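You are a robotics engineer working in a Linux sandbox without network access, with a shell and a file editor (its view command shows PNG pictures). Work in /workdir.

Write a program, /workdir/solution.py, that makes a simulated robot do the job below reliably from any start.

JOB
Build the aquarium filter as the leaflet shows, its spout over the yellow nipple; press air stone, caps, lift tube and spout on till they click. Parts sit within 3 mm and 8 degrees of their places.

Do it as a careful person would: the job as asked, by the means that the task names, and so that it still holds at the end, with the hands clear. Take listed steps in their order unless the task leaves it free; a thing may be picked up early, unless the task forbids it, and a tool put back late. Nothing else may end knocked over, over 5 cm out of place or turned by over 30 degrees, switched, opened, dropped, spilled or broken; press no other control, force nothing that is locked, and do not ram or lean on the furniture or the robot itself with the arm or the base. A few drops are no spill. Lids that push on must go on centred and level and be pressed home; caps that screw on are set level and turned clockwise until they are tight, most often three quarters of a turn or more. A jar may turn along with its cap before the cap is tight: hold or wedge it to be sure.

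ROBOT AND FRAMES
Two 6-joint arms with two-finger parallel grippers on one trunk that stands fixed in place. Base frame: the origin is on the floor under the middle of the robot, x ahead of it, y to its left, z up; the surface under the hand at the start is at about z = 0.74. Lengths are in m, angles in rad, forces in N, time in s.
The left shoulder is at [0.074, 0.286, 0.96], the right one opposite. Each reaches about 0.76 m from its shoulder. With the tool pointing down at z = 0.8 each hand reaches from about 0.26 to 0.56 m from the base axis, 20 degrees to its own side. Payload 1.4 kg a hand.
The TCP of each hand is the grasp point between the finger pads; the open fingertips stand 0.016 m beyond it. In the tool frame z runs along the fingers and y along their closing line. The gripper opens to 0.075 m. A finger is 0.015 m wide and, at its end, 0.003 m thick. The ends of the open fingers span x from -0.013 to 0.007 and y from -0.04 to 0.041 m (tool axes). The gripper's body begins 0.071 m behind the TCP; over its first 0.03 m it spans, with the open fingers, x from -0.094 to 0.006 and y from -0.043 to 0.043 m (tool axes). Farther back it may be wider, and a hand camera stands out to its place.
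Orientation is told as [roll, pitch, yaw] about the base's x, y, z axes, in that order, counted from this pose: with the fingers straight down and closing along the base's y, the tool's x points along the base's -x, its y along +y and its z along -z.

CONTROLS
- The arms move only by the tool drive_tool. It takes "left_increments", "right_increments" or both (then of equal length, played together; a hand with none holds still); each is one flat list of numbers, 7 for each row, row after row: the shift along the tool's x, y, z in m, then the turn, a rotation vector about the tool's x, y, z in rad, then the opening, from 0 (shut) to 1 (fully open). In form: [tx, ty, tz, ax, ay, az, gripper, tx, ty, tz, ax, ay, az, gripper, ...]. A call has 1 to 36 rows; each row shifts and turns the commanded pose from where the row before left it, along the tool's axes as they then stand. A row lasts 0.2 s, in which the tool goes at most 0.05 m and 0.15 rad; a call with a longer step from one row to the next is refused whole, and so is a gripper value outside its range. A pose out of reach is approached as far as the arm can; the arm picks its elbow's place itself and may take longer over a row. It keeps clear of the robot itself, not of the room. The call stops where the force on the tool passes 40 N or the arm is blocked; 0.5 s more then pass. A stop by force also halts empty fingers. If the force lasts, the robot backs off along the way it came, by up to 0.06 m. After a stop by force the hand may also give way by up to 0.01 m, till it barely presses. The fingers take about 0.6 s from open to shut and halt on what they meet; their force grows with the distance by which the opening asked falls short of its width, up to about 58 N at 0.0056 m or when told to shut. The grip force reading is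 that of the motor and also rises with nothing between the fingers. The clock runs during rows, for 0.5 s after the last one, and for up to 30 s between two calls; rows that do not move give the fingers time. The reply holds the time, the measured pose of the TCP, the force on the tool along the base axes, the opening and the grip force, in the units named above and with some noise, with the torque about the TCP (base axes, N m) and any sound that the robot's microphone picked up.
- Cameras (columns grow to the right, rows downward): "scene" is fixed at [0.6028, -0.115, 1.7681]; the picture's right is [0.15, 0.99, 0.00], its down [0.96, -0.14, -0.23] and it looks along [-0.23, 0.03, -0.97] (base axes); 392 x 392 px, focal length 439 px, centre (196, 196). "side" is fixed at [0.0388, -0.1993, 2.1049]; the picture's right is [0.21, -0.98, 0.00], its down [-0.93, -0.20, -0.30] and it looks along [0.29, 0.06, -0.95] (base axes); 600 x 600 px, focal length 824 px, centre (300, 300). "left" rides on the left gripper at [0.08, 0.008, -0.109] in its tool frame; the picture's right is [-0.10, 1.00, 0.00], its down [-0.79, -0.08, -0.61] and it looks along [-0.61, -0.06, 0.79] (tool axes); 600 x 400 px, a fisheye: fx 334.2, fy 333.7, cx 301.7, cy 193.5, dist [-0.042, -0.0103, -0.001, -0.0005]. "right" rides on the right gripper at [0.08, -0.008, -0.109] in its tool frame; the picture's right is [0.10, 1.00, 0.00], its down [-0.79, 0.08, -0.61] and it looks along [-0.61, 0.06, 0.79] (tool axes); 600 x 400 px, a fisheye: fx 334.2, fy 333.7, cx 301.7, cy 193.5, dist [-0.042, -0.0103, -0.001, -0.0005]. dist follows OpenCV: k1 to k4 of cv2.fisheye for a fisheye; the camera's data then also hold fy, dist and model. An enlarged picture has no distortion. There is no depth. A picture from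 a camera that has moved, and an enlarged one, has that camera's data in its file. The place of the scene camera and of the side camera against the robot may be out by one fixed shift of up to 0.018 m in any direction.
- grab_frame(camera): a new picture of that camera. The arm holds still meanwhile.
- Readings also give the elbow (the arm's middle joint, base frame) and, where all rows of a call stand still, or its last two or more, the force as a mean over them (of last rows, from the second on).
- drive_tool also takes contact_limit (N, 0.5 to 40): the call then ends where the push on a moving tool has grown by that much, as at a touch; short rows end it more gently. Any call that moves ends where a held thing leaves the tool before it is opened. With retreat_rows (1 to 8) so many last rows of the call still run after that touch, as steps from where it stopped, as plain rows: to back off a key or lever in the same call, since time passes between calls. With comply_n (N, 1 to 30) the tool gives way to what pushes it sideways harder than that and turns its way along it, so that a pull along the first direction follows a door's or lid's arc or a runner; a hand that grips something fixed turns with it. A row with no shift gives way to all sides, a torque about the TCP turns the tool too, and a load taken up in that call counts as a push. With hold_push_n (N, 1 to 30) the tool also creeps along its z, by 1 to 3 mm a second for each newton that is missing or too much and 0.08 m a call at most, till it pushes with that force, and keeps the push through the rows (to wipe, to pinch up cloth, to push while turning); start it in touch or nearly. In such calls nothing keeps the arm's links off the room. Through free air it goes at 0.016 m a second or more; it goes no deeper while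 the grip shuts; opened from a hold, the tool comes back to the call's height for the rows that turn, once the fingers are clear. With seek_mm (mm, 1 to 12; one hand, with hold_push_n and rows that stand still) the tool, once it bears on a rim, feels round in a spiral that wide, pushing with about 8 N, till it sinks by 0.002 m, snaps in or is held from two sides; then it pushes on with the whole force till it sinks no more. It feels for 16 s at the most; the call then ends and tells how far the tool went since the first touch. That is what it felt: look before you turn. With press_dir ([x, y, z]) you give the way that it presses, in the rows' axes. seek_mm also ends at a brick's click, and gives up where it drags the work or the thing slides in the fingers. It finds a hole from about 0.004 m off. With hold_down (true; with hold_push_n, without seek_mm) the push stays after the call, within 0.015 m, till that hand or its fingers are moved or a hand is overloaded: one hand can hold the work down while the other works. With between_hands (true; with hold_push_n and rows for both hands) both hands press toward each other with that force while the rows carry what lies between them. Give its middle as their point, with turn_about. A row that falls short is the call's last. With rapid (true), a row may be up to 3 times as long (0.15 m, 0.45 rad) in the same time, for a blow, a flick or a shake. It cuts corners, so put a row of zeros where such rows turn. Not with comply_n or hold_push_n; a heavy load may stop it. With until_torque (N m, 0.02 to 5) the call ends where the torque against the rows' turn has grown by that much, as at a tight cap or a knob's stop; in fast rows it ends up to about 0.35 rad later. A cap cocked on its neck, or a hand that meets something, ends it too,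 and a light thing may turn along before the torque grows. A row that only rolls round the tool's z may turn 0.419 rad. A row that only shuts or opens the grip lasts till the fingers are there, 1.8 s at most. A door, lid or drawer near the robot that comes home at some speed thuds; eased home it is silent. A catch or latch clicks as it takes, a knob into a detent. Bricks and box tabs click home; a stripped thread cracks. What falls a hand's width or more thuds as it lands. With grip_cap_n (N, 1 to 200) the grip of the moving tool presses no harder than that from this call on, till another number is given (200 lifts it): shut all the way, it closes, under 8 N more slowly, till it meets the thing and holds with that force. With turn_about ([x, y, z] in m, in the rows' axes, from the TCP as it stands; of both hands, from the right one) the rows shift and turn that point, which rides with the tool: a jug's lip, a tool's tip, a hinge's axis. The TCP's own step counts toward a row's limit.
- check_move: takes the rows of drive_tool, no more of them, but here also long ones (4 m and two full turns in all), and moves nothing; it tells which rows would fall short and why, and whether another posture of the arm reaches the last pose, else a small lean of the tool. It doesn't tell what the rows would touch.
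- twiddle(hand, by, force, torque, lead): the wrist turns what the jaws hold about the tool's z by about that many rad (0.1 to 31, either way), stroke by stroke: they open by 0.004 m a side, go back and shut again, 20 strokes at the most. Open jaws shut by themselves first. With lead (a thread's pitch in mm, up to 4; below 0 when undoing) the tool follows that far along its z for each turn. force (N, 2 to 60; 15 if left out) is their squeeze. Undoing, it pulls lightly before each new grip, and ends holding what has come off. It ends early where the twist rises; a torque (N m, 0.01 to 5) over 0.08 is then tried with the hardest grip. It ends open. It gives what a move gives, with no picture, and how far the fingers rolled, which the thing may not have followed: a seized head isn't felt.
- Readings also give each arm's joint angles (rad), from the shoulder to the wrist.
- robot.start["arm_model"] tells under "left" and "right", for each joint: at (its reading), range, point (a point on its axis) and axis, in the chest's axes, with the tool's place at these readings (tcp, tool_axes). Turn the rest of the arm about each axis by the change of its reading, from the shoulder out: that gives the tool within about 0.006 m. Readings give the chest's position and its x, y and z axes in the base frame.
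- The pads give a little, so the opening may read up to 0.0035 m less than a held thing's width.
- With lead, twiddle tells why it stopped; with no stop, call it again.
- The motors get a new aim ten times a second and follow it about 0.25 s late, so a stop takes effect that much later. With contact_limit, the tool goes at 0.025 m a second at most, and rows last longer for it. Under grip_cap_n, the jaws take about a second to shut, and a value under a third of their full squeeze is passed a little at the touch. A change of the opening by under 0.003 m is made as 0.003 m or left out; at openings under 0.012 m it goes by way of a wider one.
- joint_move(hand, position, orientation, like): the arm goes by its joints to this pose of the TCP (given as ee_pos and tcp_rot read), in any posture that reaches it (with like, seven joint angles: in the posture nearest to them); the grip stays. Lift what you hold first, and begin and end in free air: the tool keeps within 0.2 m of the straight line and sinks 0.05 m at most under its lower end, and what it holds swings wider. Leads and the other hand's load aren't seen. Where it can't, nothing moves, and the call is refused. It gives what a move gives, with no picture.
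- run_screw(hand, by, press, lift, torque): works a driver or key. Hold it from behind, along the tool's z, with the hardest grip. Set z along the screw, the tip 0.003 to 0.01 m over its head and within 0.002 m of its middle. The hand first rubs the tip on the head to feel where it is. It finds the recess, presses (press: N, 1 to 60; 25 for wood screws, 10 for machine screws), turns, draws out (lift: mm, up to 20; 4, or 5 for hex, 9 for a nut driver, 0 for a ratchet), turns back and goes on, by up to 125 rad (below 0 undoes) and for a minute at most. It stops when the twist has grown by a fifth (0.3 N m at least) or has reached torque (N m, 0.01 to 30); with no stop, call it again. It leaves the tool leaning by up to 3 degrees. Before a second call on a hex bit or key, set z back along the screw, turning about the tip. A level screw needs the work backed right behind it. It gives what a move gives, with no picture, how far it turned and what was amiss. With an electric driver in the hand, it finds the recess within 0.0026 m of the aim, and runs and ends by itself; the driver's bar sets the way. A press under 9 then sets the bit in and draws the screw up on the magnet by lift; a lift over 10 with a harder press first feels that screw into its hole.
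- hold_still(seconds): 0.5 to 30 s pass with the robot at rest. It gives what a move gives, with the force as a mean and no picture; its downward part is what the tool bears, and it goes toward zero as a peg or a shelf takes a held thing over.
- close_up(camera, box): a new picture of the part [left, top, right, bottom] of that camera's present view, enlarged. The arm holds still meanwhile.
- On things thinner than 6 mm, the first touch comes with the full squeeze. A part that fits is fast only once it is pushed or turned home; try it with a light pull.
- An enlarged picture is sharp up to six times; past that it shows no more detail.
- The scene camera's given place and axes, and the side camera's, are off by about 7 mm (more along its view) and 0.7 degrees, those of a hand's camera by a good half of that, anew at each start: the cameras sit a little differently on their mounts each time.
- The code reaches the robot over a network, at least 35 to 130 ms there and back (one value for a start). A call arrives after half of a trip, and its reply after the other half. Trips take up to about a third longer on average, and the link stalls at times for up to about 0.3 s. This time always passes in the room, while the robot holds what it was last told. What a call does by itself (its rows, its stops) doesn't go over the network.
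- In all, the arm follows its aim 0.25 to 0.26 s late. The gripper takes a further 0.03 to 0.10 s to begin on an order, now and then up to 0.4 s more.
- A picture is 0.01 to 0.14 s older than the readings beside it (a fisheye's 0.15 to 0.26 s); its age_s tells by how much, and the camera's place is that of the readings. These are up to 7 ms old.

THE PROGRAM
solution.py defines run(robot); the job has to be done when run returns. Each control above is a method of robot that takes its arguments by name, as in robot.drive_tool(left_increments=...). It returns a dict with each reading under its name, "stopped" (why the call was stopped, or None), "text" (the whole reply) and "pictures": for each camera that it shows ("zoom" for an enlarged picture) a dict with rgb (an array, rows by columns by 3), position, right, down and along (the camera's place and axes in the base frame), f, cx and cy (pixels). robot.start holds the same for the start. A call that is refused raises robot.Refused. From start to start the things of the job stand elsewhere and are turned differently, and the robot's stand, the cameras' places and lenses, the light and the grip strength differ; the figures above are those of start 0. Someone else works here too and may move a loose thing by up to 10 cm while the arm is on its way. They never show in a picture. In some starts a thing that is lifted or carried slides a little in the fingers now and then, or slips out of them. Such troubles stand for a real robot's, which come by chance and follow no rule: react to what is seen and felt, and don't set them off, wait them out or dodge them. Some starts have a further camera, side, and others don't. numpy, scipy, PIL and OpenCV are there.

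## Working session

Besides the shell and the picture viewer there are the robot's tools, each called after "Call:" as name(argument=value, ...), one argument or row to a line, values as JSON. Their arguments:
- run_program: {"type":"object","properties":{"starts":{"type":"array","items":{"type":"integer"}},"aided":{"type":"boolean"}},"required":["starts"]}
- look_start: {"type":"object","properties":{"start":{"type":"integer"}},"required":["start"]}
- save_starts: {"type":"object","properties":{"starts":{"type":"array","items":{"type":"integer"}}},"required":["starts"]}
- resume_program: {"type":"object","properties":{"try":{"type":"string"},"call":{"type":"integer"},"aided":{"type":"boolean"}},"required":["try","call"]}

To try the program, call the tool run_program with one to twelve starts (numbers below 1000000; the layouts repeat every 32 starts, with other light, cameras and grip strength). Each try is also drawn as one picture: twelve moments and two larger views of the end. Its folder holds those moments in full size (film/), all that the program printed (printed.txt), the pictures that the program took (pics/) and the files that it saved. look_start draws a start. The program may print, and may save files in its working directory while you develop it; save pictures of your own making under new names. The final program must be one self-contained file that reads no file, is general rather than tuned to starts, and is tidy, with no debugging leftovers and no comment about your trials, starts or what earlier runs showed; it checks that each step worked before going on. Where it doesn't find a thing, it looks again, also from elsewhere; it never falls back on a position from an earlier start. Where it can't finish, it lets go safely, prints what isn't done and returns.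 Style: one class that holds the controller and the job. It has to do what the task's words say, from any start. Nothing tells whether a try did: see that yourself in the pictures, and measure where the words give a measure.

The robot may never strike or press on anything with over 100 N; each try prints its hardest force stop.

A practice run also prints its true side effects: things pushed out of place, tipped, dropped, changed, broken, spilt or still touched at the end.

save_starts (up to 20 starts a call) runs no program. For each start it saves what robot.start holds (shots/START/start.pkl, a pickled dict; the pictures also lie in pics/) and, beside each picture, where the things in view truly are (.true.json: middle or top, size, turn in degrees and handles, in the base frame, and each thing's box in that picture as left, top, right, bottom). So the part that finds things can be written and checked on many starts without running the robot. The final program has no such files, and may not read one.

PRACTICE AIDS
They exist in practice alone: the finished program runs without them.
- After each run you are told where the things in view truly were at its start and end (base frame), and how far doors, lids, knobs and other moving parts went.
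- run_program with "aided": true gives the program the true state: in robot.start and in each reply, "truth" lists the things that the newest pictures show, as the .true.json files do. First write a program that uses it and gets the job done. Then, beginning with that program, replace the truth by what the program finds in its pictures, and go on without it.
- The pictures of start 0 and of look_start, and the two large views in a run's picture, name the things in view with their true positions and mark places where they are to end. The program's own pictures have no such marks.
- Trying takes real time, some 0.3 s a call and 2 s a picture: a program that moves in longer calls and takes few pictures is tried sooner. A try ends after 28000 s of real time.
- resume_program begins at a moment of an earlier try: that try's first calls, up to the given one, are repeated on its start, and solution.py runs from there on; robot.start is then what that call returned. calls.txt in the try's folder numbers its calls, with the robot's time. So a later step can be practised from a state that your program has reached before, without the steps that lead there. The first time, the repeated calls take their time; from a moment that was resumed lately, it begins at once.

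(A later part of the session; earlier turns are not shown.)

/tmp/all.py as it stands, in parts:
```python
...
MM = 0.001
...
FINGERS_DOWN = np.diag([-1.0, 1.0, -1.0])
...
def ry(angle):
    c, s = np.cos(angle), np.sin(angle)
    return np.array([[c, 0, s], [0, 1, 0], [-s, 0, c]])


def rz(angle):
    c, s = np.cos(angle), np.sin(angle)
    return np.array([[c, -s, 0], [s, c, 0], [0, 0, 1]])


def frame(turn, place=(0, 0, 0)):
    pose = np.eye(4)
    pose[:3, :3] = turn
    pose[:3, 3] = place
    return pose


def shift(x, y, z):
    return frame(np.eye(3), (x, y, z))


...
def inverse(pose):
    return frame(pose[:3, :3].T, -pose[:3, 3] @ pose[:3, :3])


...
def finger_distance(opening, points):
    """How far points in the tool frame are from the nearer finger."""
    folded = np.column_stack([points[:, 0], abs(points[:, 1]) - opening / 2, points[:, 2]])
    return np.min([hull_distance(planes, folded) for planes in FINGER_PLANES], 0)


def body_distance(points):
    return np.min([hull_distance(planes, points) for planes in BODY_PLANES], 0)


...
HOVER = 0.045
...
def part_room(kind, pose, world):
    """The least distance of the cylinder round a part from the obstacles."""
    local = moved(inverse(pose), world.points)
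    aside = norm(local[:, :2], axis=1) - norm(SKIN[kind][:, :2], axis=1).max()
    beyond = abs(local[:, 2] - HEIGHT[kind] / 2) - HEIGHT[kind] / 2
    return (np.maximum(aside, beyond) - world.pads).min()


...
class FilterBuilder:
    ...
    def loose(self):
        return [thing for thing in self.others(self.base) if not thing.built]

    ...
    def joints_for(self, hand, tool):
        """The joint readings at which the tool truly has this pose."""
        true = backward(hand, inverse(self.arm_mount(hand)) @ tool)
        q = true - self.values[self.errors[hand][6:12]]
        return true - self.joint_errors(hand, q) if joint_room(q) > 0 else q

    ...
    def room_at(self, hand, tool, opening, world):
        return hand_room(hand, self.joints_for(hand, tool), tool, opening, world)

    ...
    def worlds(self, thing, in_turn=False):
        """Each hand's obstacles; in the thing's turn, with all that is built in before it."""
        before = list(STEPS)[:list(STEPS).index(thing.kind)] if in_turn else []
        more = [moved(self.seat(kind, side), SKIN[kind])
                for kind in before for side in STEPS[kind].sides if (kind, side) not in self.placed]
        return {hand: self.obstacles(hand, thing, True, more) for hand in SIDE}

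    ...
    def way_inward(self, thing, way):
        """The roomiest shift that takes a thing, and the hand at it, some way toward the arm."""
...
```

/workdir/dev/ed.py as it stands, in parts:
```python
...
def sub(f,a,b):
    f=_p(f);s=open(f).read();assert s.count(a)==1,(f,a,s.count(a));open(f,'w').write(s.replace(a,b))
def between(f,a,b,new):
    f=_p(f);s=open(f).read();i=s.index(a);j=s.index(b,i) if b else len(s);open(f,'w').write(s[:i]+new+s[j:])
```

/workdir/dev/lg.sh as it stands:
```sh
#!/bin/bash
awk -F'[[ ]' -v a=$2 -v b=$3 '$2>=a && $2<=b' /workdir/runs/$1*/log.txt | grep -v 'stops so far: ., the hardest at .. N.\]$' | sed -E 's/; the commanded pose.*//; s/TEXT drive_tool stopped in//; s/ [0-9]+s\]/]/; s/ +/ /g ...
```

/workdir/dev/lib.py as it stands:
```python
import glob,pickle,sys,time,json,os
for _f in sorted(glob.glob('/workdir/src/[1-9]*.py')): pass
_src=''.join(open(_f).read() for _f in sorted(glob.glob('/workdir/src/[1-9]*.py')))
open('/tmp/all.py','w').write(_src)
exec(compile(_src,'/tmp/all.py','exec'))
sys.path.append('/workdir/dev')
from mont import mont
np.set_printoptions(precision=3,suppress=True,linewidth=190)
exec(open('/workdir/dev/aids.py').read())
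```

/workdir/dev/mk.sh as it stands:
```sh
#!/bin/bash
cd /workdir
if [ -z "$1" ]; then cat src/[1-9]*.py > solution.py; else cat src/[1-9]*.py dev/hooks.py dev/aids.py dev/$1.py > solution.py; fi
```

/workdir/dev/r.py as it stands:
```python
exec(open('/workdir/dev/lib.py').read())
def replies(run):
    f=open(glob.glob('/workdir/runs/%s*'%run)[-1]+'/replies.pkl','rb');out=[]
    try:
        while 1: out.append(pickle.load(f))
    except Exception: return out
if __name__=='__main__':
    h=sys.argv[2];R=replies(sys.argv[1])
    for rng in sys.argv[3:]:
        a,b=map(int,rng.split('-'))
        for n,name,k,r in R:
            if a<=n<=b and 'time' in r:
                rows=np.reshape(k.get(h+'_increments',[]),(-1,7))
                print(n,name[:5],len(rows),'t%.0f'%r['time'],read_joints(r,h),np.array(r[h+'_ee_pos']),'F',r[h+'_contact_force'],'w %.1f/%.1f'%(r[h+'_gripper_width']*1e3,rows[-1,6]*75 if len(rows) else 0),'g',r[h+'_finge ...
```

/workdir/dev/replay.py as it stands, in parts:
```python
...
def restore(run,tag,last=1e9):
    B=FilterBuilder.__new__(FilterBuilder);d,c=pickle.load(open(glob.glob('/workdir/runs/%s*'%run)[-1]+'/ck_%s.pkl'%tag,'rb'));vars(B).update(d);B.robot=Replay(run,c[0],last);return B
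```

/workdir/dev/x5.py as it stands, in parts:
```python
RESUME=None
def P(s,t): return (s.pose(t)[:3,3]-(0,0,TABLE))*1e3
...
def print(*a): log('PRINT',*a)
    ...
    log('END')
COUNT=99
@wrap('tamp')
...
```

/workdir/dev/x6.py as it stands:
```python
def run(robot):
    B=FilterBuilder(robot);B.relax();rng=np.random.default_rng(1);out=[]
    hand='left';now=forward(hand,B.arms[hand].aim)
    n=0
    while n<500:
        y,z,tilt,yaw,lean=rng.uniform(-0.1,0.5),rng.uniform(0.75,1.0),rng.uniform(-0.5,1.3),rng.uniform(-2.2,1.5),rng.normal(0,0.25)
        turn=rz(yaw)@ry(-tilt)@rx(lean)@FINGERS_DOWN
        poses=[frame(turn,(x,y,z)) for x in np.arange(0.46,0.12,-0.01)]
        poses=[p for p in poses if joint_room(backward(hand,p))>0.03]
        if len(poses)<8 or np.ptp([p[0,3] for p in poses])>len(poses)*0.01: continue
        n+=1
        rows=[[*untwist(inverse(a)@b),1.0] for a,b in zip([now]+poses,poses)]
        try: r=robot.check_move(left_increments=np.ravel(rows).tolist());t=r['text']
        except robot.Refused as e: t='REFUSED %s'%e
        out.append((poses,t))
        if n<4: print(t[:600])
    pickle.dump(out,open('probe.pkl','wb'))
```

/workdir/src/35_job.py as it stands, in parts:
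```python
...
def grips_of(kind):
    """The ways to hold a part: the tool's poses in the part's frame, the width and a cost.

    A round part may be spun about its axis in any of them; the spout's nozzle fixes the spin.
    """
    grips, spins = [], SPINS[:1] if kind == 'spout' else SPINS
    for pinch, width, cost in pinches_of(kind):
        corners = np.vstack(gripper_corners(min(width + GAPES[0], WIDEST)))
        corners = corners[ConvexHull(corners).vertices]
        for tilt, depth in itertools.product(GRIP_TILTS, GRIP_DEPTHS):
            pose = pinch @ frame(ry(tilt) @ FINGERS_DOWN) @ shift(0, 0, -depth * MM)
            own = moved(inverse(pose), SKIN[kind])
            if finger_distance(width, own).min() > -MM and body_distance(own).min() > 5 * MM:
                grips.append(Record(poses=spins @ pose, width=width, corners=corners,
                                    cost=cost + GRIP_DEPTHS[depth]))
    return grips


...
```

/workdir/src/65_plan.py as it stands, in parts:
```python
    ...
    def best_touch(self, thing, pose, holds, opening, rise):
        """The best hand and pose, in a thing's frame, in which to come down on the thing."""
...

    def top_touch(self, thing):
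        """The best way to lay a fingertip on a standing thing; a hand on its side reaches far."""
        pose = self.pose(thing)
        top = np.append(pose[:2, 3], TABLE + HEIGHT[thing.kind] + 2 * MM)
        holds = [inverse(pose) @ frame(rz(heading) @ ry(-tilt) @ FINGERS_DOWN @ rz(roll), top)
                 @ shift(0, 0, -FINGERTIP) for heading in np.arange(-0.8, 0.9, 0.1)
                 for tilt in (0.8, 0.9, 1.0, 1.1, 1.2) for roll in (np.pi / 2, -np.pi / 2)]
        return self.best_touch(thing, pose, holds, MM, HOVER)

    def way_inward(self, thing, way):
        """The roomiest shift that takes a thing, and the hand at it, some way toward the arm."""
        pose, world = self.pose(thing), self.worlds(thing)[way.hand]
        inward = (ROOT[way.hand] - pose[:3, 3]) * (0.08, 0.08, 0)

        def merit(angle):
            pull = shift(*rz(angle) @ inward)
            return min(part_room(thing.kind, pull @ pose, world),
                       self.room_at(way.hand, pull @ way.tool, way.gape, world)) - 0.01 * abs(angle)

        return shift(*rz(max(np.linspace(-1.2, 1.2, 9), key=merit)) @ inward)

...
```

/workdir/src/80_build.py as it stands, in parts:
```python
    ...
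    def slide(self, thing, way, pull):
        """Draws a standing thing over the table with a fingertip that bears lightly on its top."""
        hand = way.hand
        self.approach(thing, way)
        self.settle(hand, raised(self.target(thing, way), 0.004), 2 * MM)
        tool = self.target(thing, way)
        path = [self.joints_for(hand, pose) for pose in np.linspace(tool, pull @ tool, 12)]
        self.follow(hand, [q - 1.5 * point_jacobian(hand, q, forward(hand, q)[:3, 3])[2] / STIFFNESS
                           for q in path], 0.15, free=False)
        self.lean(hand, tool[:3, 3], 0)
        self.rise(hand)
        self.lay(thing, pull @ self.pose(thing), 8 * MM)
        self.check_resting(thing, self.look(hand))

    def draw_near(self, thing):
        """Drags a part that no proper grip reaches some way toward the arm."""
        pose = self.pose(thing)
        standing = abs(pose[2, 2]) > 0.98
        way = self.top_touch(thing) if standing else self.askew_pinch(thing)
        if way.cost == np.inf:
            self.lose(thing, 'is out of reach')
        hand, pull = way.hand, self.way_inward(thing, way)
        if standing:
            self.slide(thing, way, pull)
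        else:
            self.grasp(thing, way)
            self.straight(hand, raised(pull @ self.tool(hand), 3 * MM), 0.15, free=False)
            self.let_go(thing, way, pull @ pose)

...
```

```bash
cd /workdir; cat > /tmp/e.py <<'E'
exec(open('/workdir/dev/ed.py').read())
sub('35_job',"""            if finger_distance(width, own).min() > -MM and body_distance(own).min() > 5 * MM:
""","""            if (finger_distance(width + 8 * MM, own).min() > 3 * MM
                    and body_distance(own).min() > 5 * MM):
""")
between('65_plan','    def top_touch(self, thing):','    def way_inward','''    def best_hook(self, thing):
        """The best way to lay a finger over a thing's far edge; a hand on its side reaches far."""
        pose, skin, holds = self.pose(thing), self.skin(thing), []
        for heading, tilt in itertools.product(np.arange(-0.8, 0.9, 0.1), (0.8, 0.9, 1.0)):
            turn = rz(heading) @ ry(-tilt) @ FINGERS_DOWN
            edge = inverse(pose) @ frame(turn, skin[(skin @ turn[:, 0]).argmin()])
            holds += [edge @ frame(rz(roll), (-5 * MM, 0, -6 * MM)) @ shift(3 * MM, 0, 0)
                      for roll in (np.pi / 2, -np.pi / 2)]
        return self.best_touch(thing, pose, holds, MM, HOVER)

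''')
sub('80_build','self.top_touch(thing)','self.best_hook(thing)')
sub('80_build','with a fingertip that bears lightly on its top.','with a finger that bears lightly on its edge.')
sub('/workdir/dev/x5.py','top_touch','best_hook')
E
python3 /tmp/e.py; cat dev/ed.py; sed -n '/def best_hook/,/def way_inward/p' src/65_plan.py; cat dev/replay.py; ls runs/027_start110/ | grep -v jpg | head -30
```

```text
def _p(f): return f if '/' in f else '/workdir/src/%s.py'%f
def sub(f,a,b):
    f=_p(f);s=open(f).read();assert s.count(a)==1,(f,a,s.count(a));open(f,'w').write(s.replace(a,b))
def between(f,a,b,new):
    f=_p(f);s=open(f).read();i=s.index(a);j=s.index(b,i) if b else len(s);open(f,'w').write(s[:i]+new+s[j:])
    def best_hook(self, thing):
        """The best way to lay a finger over a thing's far edge; a hand on its side reaches far."""
        pose, skin, holds = self.pose(thing), self.skin(thing), []
        for heading, tilt in itertools.product(np.arange(-0.8, 0.9, 0.1), (0.8, 0.9, 1.0)):
            turn = rz(heading) @ ry(-tilt) @ FINGERS_DOWN
            edge = inverse(pose) @ frame(turn, skin[(skin @ turn[:, 0]).argmin()])
            holds += [edge @ frame(rz(roll), (-5 * MM, 0, -6 * MM)) @ shift(3 * MM, 0, 0)
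                      for roll in (np.pi / 2, -np.pi / 2)]
        return self.best_touch(thing, pose, holds, MM, HOVER)

    def way_inward(self, thing, way):
__name__='x'
exec(open('/workdir/dev/r.py').read())
class Done(BaseException): pass
class Replay:
    class Refused(Exception): pass
    def __init__(s,run,first,last=1e9):
        s.dir=glob.glob('/workdir/runs/%s*'%run)[-1];s.R=replies(run);s.i=first;s.last=last
        files=sorted([f for f in glob.glob(s.dir+'/pics/*.png') if '/000_' not in f],key=lambda f:int(os.path.basename(f).split('_')[0]))
        s.files=dict(zip([n for n,_,_,r in s.R if r['pictures']],files))
    def __getattr__(s,name):
        def f(**k):
            if s.i>=s.last: raise Done
            n,nm,kk,r=s.R[s.i];s.i+=1;assert nm==name,(n,nm,name)
            return {**r,'pictures':{c:{**p,'rgb':cv2.imread(s.files[n])[...,::-1]} for c,p in r['pictures'].items()}}
        return f
def restore(run,tag,last=1e9):
    B=FilterBuilder.__new__(FilterBuilder);d,c=pickle.load(open(glob.glob('/workdir/runs/%s*'%run)[-1]+'/ck_%s.pkl'%tag,'rb'));vars(B).update(d);B.robot=Replay(run,c[0],last);return B
calls.txt
ck_airs0.pkl
ck_black-1.pkl
ck_black1.pkl
ck_blue-1.pkl
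ck_blue1.pkl
ck_cap-1.pkl
ck_cap1.pkl
ck_cup-1.pkl
ck_cup1.pkl
ck_lid-1.pkl
ck_lid1.pkl
ck_ring-1.pkl
ck_ring1.pkl
film
film.png
log.txt
pics
printed.txt
replies.pkl
solution.py
views.pkl
```

```bash
cd /workdir; sed -e "s#^RESUME=None#RESUME='/workdir/runs/027_start110/ck_cap-1.pkl'#; s#^COUNT=99#COUNT=1#" dev/x5.py > dev/x6.py; echo "ATTEMPTS=5" >> dev/x6.py; dev/mk.sh x6; sed -n 449,452p runs/027_start110/calls.txt | cut -c1-100; cat > /tmp/h.py <<'E'
exec(open('/workdir/dev/replay.py').read())
B=restore('027_start110','cap-1')
t=[t for t in B.loose() if t.kind=='cap'][0]
w=B.best_hook(t);print(w.cost,w.hand,B.joints_for(w.hand,w.tool),w.tool,B.pose(t)[:3,3],B.way_inward(t,w)[:3,3])
E
python3 /tmp/h.py
```

```text
449 688.8 s drive_tool
450 688.8 s grab_frame
451 695.8 s drive_tool
452 703.8 s drive_tool
inf left [-0.854  1.613  0.239  0.476 -0.085  1.514] [[ 0.717  0.485  0.5    0.78 ]
 [ 0.697 -0.5   -0.515 -0.434]
 [ 0.     0.717 -0.697  0.765]
 [ 0.     0.     0.     1.   ]] [ 0.771 -0.429  0.74 ] [-0.08   0.016  0.   ]
```

```bash
cd /workdir; cat > /tmp/h.py <<'E'
exec(open('/workdir/dev/replay.py').read())
for run in '027_start110','027_start142','026_start78':
  B=restore(run,'cap-1')
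  t=[t for t in B.loose() if t.kind=='cap'][0]
  pose,skin=B.pose(t),B.skin(t);W=B.worlds(t)['right']
  for tilt in (.9,1,1.1,1.2):
   for back in (-6,-10):
    out=[]
    for heading in (-.5,-.3,-.2,0):
      turn = rz(heading) @ ry(-tilt) @ FINGERS_DOWN
      for roll in (np.pi/2,):
        tool=frame(turn, skin[(skin @ turn[:, 0]).argmin()])@frame(rz(roll),(-.005,0,back*MM))@shift(.003,0,0)
        out.append('e%.2f r%.0f'%(B.joints_for('right',tool)[2],1e3*B.room_at('right',tool,MM,W)))
    print(run,tilt,back,out)
E
python3 /tmp/h.py
```

```text
027_start110 0.9 -6 ['e0.24 r-9', 'e0.24 r-0', 'e0.24 r3', 'e0.24 r16']
027_start110 0.9 -10 ['e0.24 r-11', 'e0.24 r1', 'e0.24 r6', 'e0.24 r18']
027_start110 1 -6 ['e0.24 r-10', 'e0.24 r1', 'e0.24 r5', 'e0.24 r20']
027_start110 1 -10 ['e0.44 r-12', 'e0.41 r2', 'e0.24 r8', 'e0.24 r23']
027_start110 1.1 -6 ['e0.60 r-11', 'e0.59 r-1', 'e0.50 r8', 'e0.24 r20']
027_start110 1.1 -10 ['e0.67 r-13', 'e0.66 r1', 'e0.59 r11', 'e0.24 r23']
027_start110 1.2 -6 ['e0.71 r-12', 'e0.70 r-4', 'e0.64 r7', 'e0.24 r16']
027_start110 1.2 -10 ['e0.77 r-13', 'e0.76 r-0', 'e0.71 r9', 'e0.38 r19']
027_start142 0.9 -6 ['e0.24 r-9', 'e0.24 r1', 'e0.24 r2', 'e0.24 r17']
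027_start142 0.9 -10 ['e0.24 r-12', 'e0.24 r2', 'e0.24 r5', 'e0.24 r19']
027_start142 1 -6 ['e0.24 r-11', 'e0.24 r-0', 'e0.24 r6', 'e0.24 r20']
027_start142 1 -10 ['e0.38 r-13', 'e0.37 r2', 'e0.24 r9', 'e0.24 r24']
027_start142 1.1 -6 ['e0.58 r-11', 'e0.57 r-2', 'e0.48 r9', 'e0.24 r21']
027_start142 1.1 -10 ['e0.65 r-13', 'e0.65 r1', 'e0.59 r11', 'e0.24 r24']
027_start142 1.2 -6 ['e0.70 r-10', 'e0.69 r-3', 'e0.63 r7', 'e0.24 r18']
027_start142 1.2 -10 ['e0.76 r-12', 'e0.76 r1', 'e0.71 r8', 'e0.36 r21']
026_start78 0.9 -6 ['e0.25 r-8', 'e0.25 r-4', 'e0.25 r3', 'e0.25 r12']
026_start78 0.9 -10 ['e0.25 r-10', 'e0.25 r-1', 'e0.25 r5', 'e0.25 r16']
026_start78 1 -6 ['e0.25 r-8', 'e0.25 r-1', 'e0.25 r4', 'e0.25 r16']
026_start78 1 -10 ['e0.44 r-10', 'e0.42 r2', 'e0.25 r6', 'e0.25 r19']
026_start78 1.1 -6 ['e0.60 r-8', 'e0.59 r-2', 'e0.50 r5', 'e0.25 r17']
026_start78 1.1 -10 ['e0.67 r-11', 'e0.67 r-1', 'e0.60 r8', 'e0.25 r20']
026_start78 1.2 -6 ['e0.71 r-9', 'e0.71 r-5', 'e0.65 r4', 'e0.25 r14']
026_start78 1.2 -10 ['e0.77 r-12', 'e0.77 r-3', 'e0.72 r7', 'e0.40 r16']
```

```bash
cd /workdir; python3 dev/r.py 027_start110 right 456-460 502-504 579-581; echo;  python3 dev/r.py 027_start142 right 488-490 530-532; cat dev/vc.py | head -20; python3 dev/vc.py 400 110:456 110:461 142:487 142:492
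```

```text
457 drive 4 t709 [-0.224  1.434  0.965 -0.449 -0.031  1.606] [ 0.767 -0.411  0.769] F [-6.9, 1.7, 3.7] w 0.0/1.0 g 36.7 
458 drive 19 t713 [-0.326  1.39   1.11  -0.515 -0.128  1.562] [ 0.733 -0.459  0.753] F [6.7, -1.1, -3.5] w 0.0/1.0 g 37.1 
459 drive 3 t714 [-0.324  1.391  1.11  -0.515 -0.128  1.564] [ 0.733 -0.458  0.752] F [-0.8, 0.0, 0.6] w 0.0/1.0 g 37.9 
460 drive 6 t716 [-0.321  1.26   1.189 -0.464 -0.126  1.564] [ 0.733 -0.455  0.796] F [5.3, -1.7, -3.5] w 0.0/1.0 g 37.4 
502 drive 4 t745 [-0.216  1.426  0.983 -0.461 -0.023  1.607] [ 0.766 -0.406  0.769] F [-5.7, 2.0, 3.4] w 0.0/1.0 g 41.0 
503 drive 19 t750 [-0.317  1.384  1.127 -0.532 -0.115  1.562] [ 0.732 -0.455  0.753] F [7.1, -0.4, -3.3] w 0.0/1.0 g 40.4 
504 drive 3 t751 [-0.316  1.381  1.134 -0.534 -0.114  1.564] [ 0.732 -0.454  0.753] F [2.8, 0.1, -0.8] w 0.0/1.0 g 40.9 
579 drive 3 t882 [-0.19   1.401  1.025 -0.442 -0.356 -1.676] [ 0.763 -0.418  0.765] F [-2.0, 0.6, 0.4] w 0.0/1.0 g 35.9 
580 drive 19 t887 [-0.292  1.361  1.17  -0.501 -0.466 -1.719] [ 0.729 -0.463  0.747] F [6.3, -0.5, -1.7] w 0.0/1.0 g 36.6 
581 drive 3 t888 [-0.289  1.363  1.169 -0.501 -0.466 -1.717] [ 0.729 -0.462  0.747] F [-1.9, 0.5, 1.6] w 0.0/1.0 g 36.4 

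488 drive 4 t771 [-0.225  1.439  0.961 -0.449 -0.021  1.606] [ 0.767 -0.413  0.767] F [-6.7, 2.6, 3.7] w 0.0/1.0 g 40.6 
489 drive 19 t776 [-0.332  1.38   1.108 -0.52  -0.115  1.56 ] [ 0.734 -0.466  0.761] F [4.7, -1.1, -1.0] w 0.0/1.0 g 40.9 
490 drive 3 t777 [-0.331  1.379  1.114 -0.517 -0.115  1.56 ] [ 0.733 -0.465  0.758] F [3.6, -1.6, -1.3] w 0.0/1.0 g 41.3 
530 drive 3 t812 [-0.272  1.391  1.056 -0.492 -0.07   1.592] [ 0.752 -0.435  0.769] F [-3.1, -0.6, 0.9] w 0.0/1.0 g 40.8 
531 drive 19 t816 [-0.368  1.309  1.302 -0.621 -0.145  1.548] [ 0.702 -0.476  0.752] F [-1.5, 1.0, 0.5] w 0.0/1.0 g 41.1 
532 drive 3 t818 [-0.366  1.308  1.303 -0.621 -0.143  1.55 ] [ 0.703 -0.474  0.752] F [0.8, -0.3, -0.6] w 0.0/1.0 g 40.8 
# montage by run:call
import sys,cv2,glob,re,numpy as np
ims=[];H=int(sys.argv[1])
for a in sys.argv[2:]:
    r,c=a.split(':');run=sorted(glob.glob('/workdir/runs/*_start%s'%r) or glob.glob('/workdir/runs/%s*'%r))[-1]
    n=[int(p) for k,p in re.findall(r'^\[(\d+) p(\d+) \d+s\] look',open(run+'/log.txt').read(),re.M) if int(k)<=int(c)][-1]
    im=cv2.imread('%s/v%03d.jpg'%(run,n));im=cv2.resize(im,(im.shape[1]*H//im.shape[0],H),interpolation=cv2.INTER_AREA);cv2.putText(im,a,(4,18),0,.6,(255,0,255),2);ims.append(im)
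rows=[[]]
for im in ims:
    if sum(i.shape[1] for i in rows[-1])+im.shape[1]>1500: rows.append([])
    rows[-1].append(im)
W=max(sum(i.shape[1] for i in r) for r in rows)
cv2.imwrite('/workdir/pics/v.jpg',np.vstack([np.pad(np.hstack(r),((0,0),(0,W-sum(i.shape[1] for i in r)),(0,0))) for r in rows]))
```

View /workdir/pics/v.jpg

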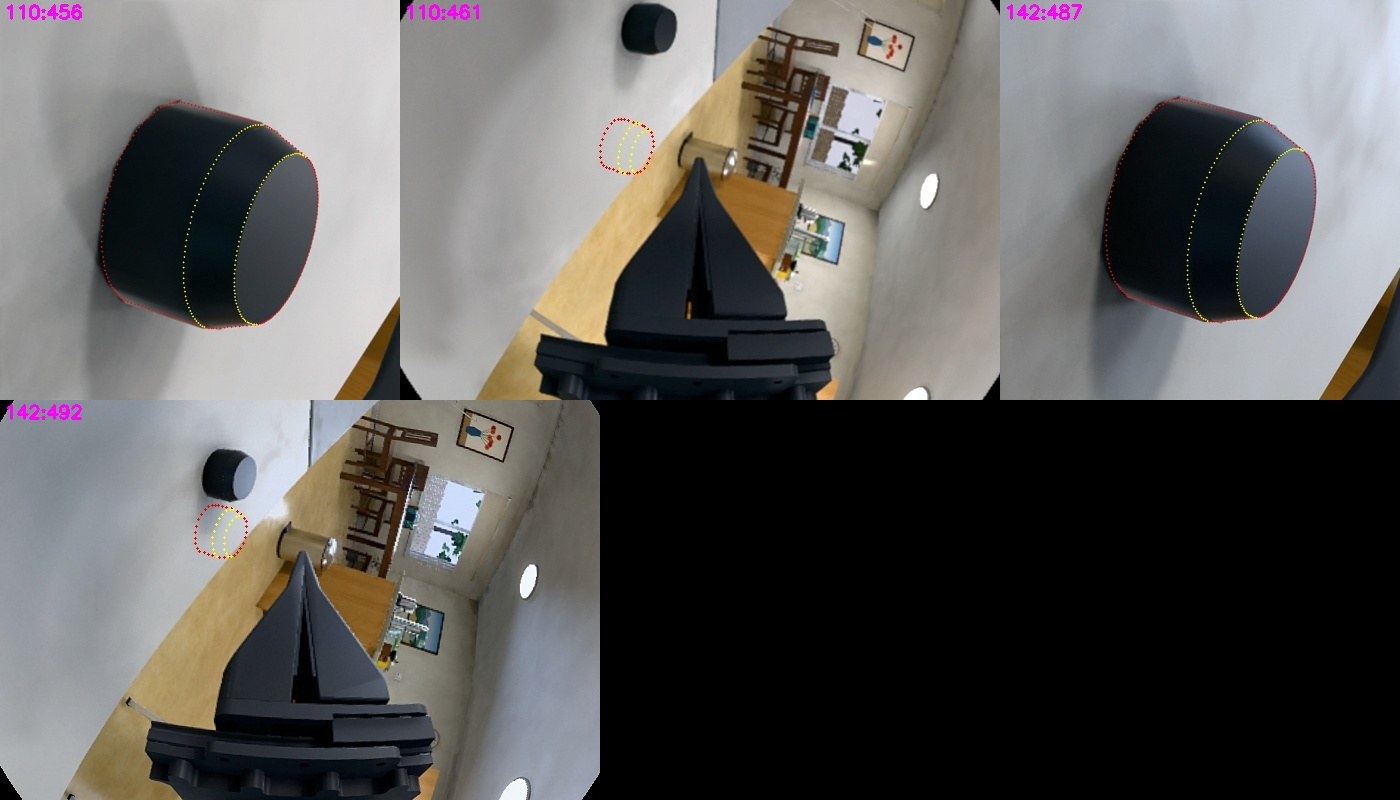

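```bash
cd /workdir; cat > /tmp/e.py <<'E'
exec(open('/workdir/dev/ed.py').read())
sub('65_plan','(0.8, 0.9, 1.0))','(0.9, 1.0, 1.1))')
sub('65_plan','(-5 * MM, 0, -6 * MM)','(-5 * MM, 0, -9 * MM)')
sub('65_plan','''            return min(part_room(thing.kind, pull @ pose, world),
''','''            return min(0.008, part_room(thing.kind, pull @ pose, world),
''')
sub('65_plan','The roomiest shift that takes','The straightest free shift that takes')
E
python3 /tmp/e.py; cat > /tmp/h.py <<'E'
exec(open('/workdir/dev/replay.py').read())
for run in '027_start110','027_start142','026_start78':
  B=restore(run,'cap-1')
  t=[t for t in B.loose() if t.kind=='cap'][0]
  w=B.best_hook(t);print(w.cost,w.hand,B.joints_for(w.hand,w.tool),B.way_inward(t,w)[:3,3])
E
python3 /tmp/h.py; dev/mk.sh x6
```

```text
2.912673647963847 right [-0.219  1.573  0.573 -0.099 -0.023  1.604] [-0.057  0.01   0.   ]
3.041819673886549 right [-0.218  1.583  0.564 -0.09  -0.011  1.61 ] [-0.059  0.008  0.   ]
2.9395305975202044 right [-0.203  1.562  0.597 -0.044 -0.446 -1.774] [-0.056  0.009  0.   ]
```

Call:
resume_program(
  try="027_start110",
  call=450,
)

```text
start 110: the program ran to its end; ended at 804 s after 67 calls; force stops 0; side effects: none; picture: runs/028_start110/film.png
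truly, at the start (base frame, m): green media cup middle [0.434, 0.084, 0.758], turned 28.0 degrees; ceramic filter ring middle [0.693, 0.188, 0.752], turned 165.0 degrees; green cup lid middle [0.447, 0.219, 0.747], turned -40.0 degrees; coarse black sponge middle [0.427, -0.142, 0.757], turned 32.0 degrees; fine blue sponge middle [0.625, 0.083, 0.752], turned -137.0 degrees; green media cup middle [0.439, -0.428, 0.758], turned 86.0 degrees; ceramic filter ring middle [0.629, -0.213, 0.752], turned -18.0 degrees; green cup lid middle [0.449, -0.276, 0.747], turned -74.0 degrees; coarse black sponge middle [0.618, -0.106, 0.757], turned 1.0 degrees; fine blue sponge middle [0.57, -0.302, 0.752], turned 39.0 degrees; black end cap middle [0.427, -0.068, 0.748], turned -22.0 degrees; black end cap middle [0.777, -0.413, 0.748], turned 45.0 degrees; blue air stone middle [0.376, -0.256, 0.747], turned -10.0 degrees; clear lift tube middle [0.537, 0.113, 0.755], turned 86.0 degrees; green outlet spout middle [0.535, -0.396, 0.755], turned 171.0 degrees; lavender soap middle [0.4, 0.405, 0.75], turned -86.0 degrees
truly, at the end (base frame, m): green media cup middle [0.53, -0.05, 0.78], turned -10.0 degrees; ceramic filter ring middle [0.529, -0.05, 0.778], turned 149.0 degrees; green cup lid middle [0.53, -0.05, 0.799], turned -66.0 degrees; coarse black sponge middle [0.53, -0.17, 0.823], turned 20.0 degrees; fine blue sponge middle [0.53, -0.049, 0.853], turned -161.0 degrees; green media cup middle [0.531, -0.17, 0.78], turned 123.0 degrees; ceramic filter ring middle [0.53, -0.17, 0.778], turned -12.0 degrees; green cup lid middle [0.53, -0.169, 0.799], turned -60.0 degrees; coarse black sponge middle [0.53, -0.05, 0.823], turned 27.0 degrees; fine blue sponge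 middle [0.53, -0.17, 0.853], turned 54.0 degrees; black end cap middle [0.53, -0.05, 0.876], turned -7.0 degrees; black end cap middle [0.53, -0.17, 0.876], turned 100.0 degrees; blue air stone middle [0.53, -0.11, 0.789], turned 150.0 degrees; clear lift tube middle [0.537, 0.113, 0.755], turned 86.0 degrees; green outlet spout middle [0.535, -0.396, 0.755], turned 171.0 degrees; lavender soap middle [0.4, 0.405, 0.75], turned -86.0 degrees
```

```bash
cd /workdir; dev/lg.sh 028_start110 450 480 170; python3 dev/r.py 028_start110 right 456-461;  dev/lg.sh 027_start142 636 690 150 | grep -v settle
```

```text
[450 p155] PLAN cap -1 [ 771.2 -429. 0.2] NONE
[450 p155] MAKESHIFT cap [ 771.2 -429. 0.2] 2.9 right [-21.9 157.3 57.3 -9.9 -2.3 160.4]
[453 p156] look right [-0.1 1. 1.9] 
[455 p156] settle tol 3.0 miss 2.4 in 2
[456 p157] look right [ 0.2 -1.2 -1.2] cap:0.65/100%/22
[457 p157] settle tol 2.0 miss 1.8 in 1
[459 p157] lean 0 F [ 3. -0.1 -1.4] clicks 0
[461 p158] look right [-0.1 0.2 0.6] 
[461 p158] PLAN cap -1 [ 721. -416.4 0.2] cost 3.7 right seat tilts [52.5 52.6] fall 0.0 w 26.4/1.1 0.7s
[463 p159] look right [0.4 1.7 0.2] 
[464 p159] settle tol 3.0 miss 2.0 in 1
[465 p160] look right [ 0.4 -0.2 -0.3] cap:0.65/100%/5
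[466 p160] settle tol 2.0 miss 1.6 in 1
[468 p160] settle tol 1.0 miss 0.8 in 2
[469 p160] grasp cap right w 25.5
[471 p161] look right [-0.7 -1.1 -0.2] *cap:0.81/56%/2
[473 p162] look right [0.3 0.2 0.7] *cap:0.83/70%/8 +cap:0.46/100%/11 +blac:0.47/45%/5
[474 p163] look right [-0.3 -0.1 -0.7] *cap:0.87/58%/7
[476 p163] settle tol 1.5 miss 0.6 in 2
[477 p164] look right [ 0. -0.1 -0. ] *cap:0.86/66%/2
[479 p165] look left [0. 0.1 0.6] base:0.70/41%/6 *cap:0.86/67%/8 +blac:0.43/57%/2 +lid:0.78/32%/54 +blac:0.43/60%/2
[480 p166] look left [-0.1 -0.3 -0.4] *cap:0.75/64%/7 spou:0.74/54%/4
457 drive 4 t708 [-0.221  1.562  0.59  -0.112 -0.026  1.604] [ 0.788 -0.414  0.771] F [1.6, 0.2, 0.2] w 0.0/1.0 g 37.3 
458 drive 33 t715 [-0.227  1.271  1.25  -0.475 -0.028  1.602] [ 0.73  -0.405  0.765] F [4.7, -0.4, -1.5] w 0.0/1.0 g 37.4 
459 drive 3 t716 [-0.225  1.272  1.248 -0.475 -0.028  1.602] [ 0.731 -0.404  0.765] F [3.0, -0.1, -1.4] w 0.0/1.0 g 37.3 
460 drive 6 t718 [-0.224  1.15   1.304 -0.408 -0.028  1.602] [ 0.73  -0.403  0.808] F [5.1, -1.7, -3.2] w 0.0/1.0 g 37.6 
[636 p232] lower lift tube [-0.5 0.3 66.1] -> [-1.1 2.2 50.8] tilt [ 0.2 -0.6] over 28.3 True
[637 p233] look left [0.6 0.2 0.7] spou:0.69/67%/1 *lift:0.50/37%/3 +cap:0.32/80%/129
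[639 p233] lower lift tube [-0.3 2.2 51.5] -> [ 0.4 -0.9 23.3] tilt [-0.2 -0.1] over 0.8 True
[641 p233] lean 8 [-2.4 -3.7 23.6] F [-2. 1.5 7.5] clicks 0
[642 p233] lean 0 [-2. -3.3 23.2] F [-3.6 2.9 1.6] clicks 0
[645 p234] look left [0. 0. 0.1] +lift:0.43/32%/116 +cap:0.30/76%/240
[645 p234] INSPECT lift tube 0 [-0. -0. 20.4] False
[648 p235] look right [-0.1 0. 0.3] +cap:0.43/100%/0 +lid:0.58/41%/265 +lift:0.45/74%/1394
[650 p236] look right [ 0.1 -0.2 -0.3] +blac:0.47/56%/13 +cap:0.40/100%/2 +lift:0.29/87%/94 +cap:0.41/70%/7
[656 p236] grasp lift tube right w 24.6
[656 p236] lower lift tube [-0.1 -0.4 20.3] -> [-0.1 -0.4 20.3] tilt [ 2.1 -3.1] over -2.2 True
[658 p236] lean 10 [ 0. -0.7 19.7] F [1.6 0.3 8.8] clicks 0
[659 p236] lean 16 [ 0.9 -2.2 19. ] F [-2.5 -0.9 14.8] clicks 0
[660 p236] lean 22 [-1.5 -1.9 18.4] F [-0.6 -0.1 21.5] clicks 0
[661 p236] lean 28 [-3.3 -2.3 14.2] F [-2.2 -1.2 25. ] clicks 0
[662 p236] lean 34 [-2.7 -3. 15.9] F [-2.9 -0.4 32.4] clicks 0
[663 p236] lean 0 [ 0.1 -1.4 19.3] F [-6.6 -1.8 1.5] clicks 0
[666 p237] look right [-0.8 0. -1. ] +cap:0.41/100%/0 +cap:0.47/51%/1
[666 p237] INSPECT lift tube 0 [ 1.2 -0.3 19.8] False
[668 p238] look right [0.6 0.1 0.7] +cap:0.38/100%/0 +lid:0.45/44%/82 +lift:0.46/77%/8
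[670 p239] look right [ 0.2 -0.1 0.1] +blac:0.49/60%/7 +cap:0.38/72%/5 +lid:0.45/41%/486 +cap:0.42/55%/2
[675 p239] grasp lift tube right w 24.6
[675 p239] lower lift tube [-0.4 -0.1 22.1] -> [-0.4 -0.1 22.1] tilt [0.1 0.3] over -0.4 True
[677 p239] lean 10 [-0.2 0.5 22. ] F [ 3.3 2.7 10.5] clicks 0
[678 p239] lean 16 [-0.5 0.3 21.8] F [ 0.5 -0.5 15.3] clicks 0
[679 p239] TEXT drive_tool None ['heard: snap']
[679 p239] lean 22 [-2.4 -0.9 19.7] F [-0.9 -2.5 21.1] clicks 1
[680 p239] lean 0 [-0.7 -0.1 20.5] F [-9.1 -4.9 1.1] clicks 1
[683 p240] look right [-0.1 0.4 -1.4] +cap:0.40/100%/1 +cap:0.41/33%/6
[683 p240] INSPECT lift tube 0 [-0.4 -0.7 21.3] True
[683 p240] CHECKPOINT spout0
[683 p240] PLAN spout 0 [ 557.2 -411.6 15.8] cost 4.3 right seat tilts [31.2 60.2] fall 0.0 w 52.0/1.0 0.1s
[685 p241] look right [0.8 0.4 1.6] 
[688 p242] look right [-0.5 -0.7 -0.8] spou:0.86/100%/21
```

```bash
cd /workdir; rm -rf runs/028_*; dev/mk.sh; awk 'length>100{print FILENAME": "FNR": "$0}' src/*.py; cat > dev/lint.py <<'E'
import ast,re,collections
s=open('/workdir/solution.py').read();T=ast.parse(s)
use=collections.Counter(n.id for n in ast.walk(T) if isinstance(n,ast.Name) and isinstance(n.ctx,ast.Load))
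att=collections.Counter(n.attr for n in ast.walk(T) if isinstance(n,ast.Attribute) and isinstance(n.ctx,ast.Load))
for n in T.body:
    if isinstance(n,ast.FunctionDef) and not use[n.name]: print('unused fn',n.name)
    if isinstance(n,ast.Assign):
        for t in ast.walk(n.targets[0]):
            if isinstance(t,ast.Name) and not use[t.id]: print('unused const',t.id)
    if isinstance(n,(ast.Import,ast.ImportFrom)):
        for a in n.names:
            if not use[a.asname or a.name]: print('unused import',a.name)
    if isinstance(n,ast.ClassDef):
        for m in n.body:
            if isinstance(m,ast.FunctionDef) and not att[m.name]: print('unused method',m.name)
for f in ast.walk(T):
    if isinstance(f,ast.FunctionDef):
        L={n.id for n in ast.walk(f) if isinstance(n,ast.Name) and isinstance(n.ctx,ast.Load)}
        for n in ast.walk(f):
            nm=n.id if isinstance(n,ast.Name) and isinstance(n.ctx,ast.Store) else n.arg if isinstance(n,ast.arg) else None
            if nm and nm not in L and nm!='_': print('unused local',f.name,nm)
        if f.end_lineno-f.lineno>30: print('long',f.name,f.end_lineno-f.lineno)
    if isinstance(f,ast.Call) and getattr(f.func,'id','')=='Record':
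        for k in f.keywords:
            if k.arg and not att[k.arg]: print('unused field',k.arg)
    if isinstance(f,ast.Attribute) and isinstance(f.ctx,ast.Store) and not att[f.attr]: print('unused attr',f.attr)
for m in re.finditer(r'\n\n\n\n|\n\n\n +\S| \n',s): print('blank',s[:m.start()].count('\n')+1)
E
python3 dev/lint.py
```

```text
src/50_estimate.py: 67:         """A part's pose in a camera's frame, and its own twist for each unknown that bears on it."""
src/55_look.py: 41:             cv2.warpAffine(tile.rgb, np.column_stack([np.diag(scale), centre - scale * tile.centre]),
src/55_look.py: 45:                                           position=position, cx=centre[0] + 0.5, cy=centre[1] + 0.5))
src/55_look.py: 139:                 fresh.append(Record(camera=(view.link, view.stance), part=self.anchor(thing), fit=fit))
src/57_find.py: 10:         return all(norm(self.skin(thing) - spot, axis=1).min() > 0.8 * radius for thing in self.things)
src/60_move.py: 12:         return error_causes(hand, q, heading) @ (USUAL_ERRORS + self.values[self.errors[hand][6:30]])
src/60_move.py: 70:                                        np.append(0, np.cumsum(lengths)), joint) for joint in path.T])
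src/60_move.py: 74:             heading, last = np.where(turning, np.sign(q - last), heading), np.where(turning, q, last)
src/60_move.py: 75:             change = np.where(last == path[0], arm.lag.mean(0), np.where(heading > 0, *arm.lag)) - lead
src/60_move.py: 117:             if norm(turn) < 0.02 and norm(miss - slope @ turn) < 0.8 * tolerance * (1 + attempt / 8):
src/65_plan.py: 27:             heights = np.array([free_height(spun, grip.corners) for spun, grip in zip(tools, grips)])
src/65_plan.py: 82:                     way.cost = floor + (self.seat_cost if site.seated else self.table_cost)(site, way)
src/65_plan.py: 110:         return self.best_move([self.site(thing.kind, self.pose(thing), self.worlds(thing, in_turn))]).cost
src/65_plan.py: 114:                 for rest in rest_poses(kind, place) if part_room(kind, rest, worlds['left']) > 0.012]
src/65_plan.py: 125:         stops.sort(key=lambda stop: move_floors([stop, goal])[0][0] + move_floors([origin, stop])[0][0])
src/65_plan.py: 173:         """The straightest free shift that takes a thing, and the hand at it, some way toward the arm."""
src/70_work.py: 68:             grids = [self.pose(thing)[None] @ frame(rz(angle)) for angle in np.arange(0, 6.28, 0.05)]
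src/70_work.py: 75:         turned = [frame(rz(angle) @ pose[:3, :3], pose[:3, 3]) for angle in np.linspace(-0.4, 0.4, 9)]
src/70_work.py: 76:         self.seek(view, thing, [nudged(one, np.eye(3)[:2], (8, 8), 2 * MM) for one in turned], spread)
src/70_work.py: 155:             view = self.look(camera, np.vstack([self.skin(thing) + aside for aside in (-0.015, 0.015)]))
src/80_build.py: 10:         zone = moved(raised(self.seat(kind, side), depth - 0.025), SKIN[kind][SKIN[kind][:, 2] < 0.04])
src/80_build.py: 71:         """Pushes a held part down till it clicks; only lightly where the arm stands badly for it."""
src/80_build.py: 143:             site = self.site(kind, self.seat(kind, side), self.worlds(thing), seated=True, anew=True)
src/80_build.py: 151:                         key=lambda thing: side * self.pose(thing)[:3, 3] @ self.pose(self.base)[:3, 1])
src/80_build.py: 265:         print('Not done: ' + ', '.join(kind for kind, _ in seats) if seats else 'The filter is built.')
unused const PLATE_TOP
unused fn ground_point
unused method __init__
unused fn run
long build_in 31
unused attr force
blank 1242
```

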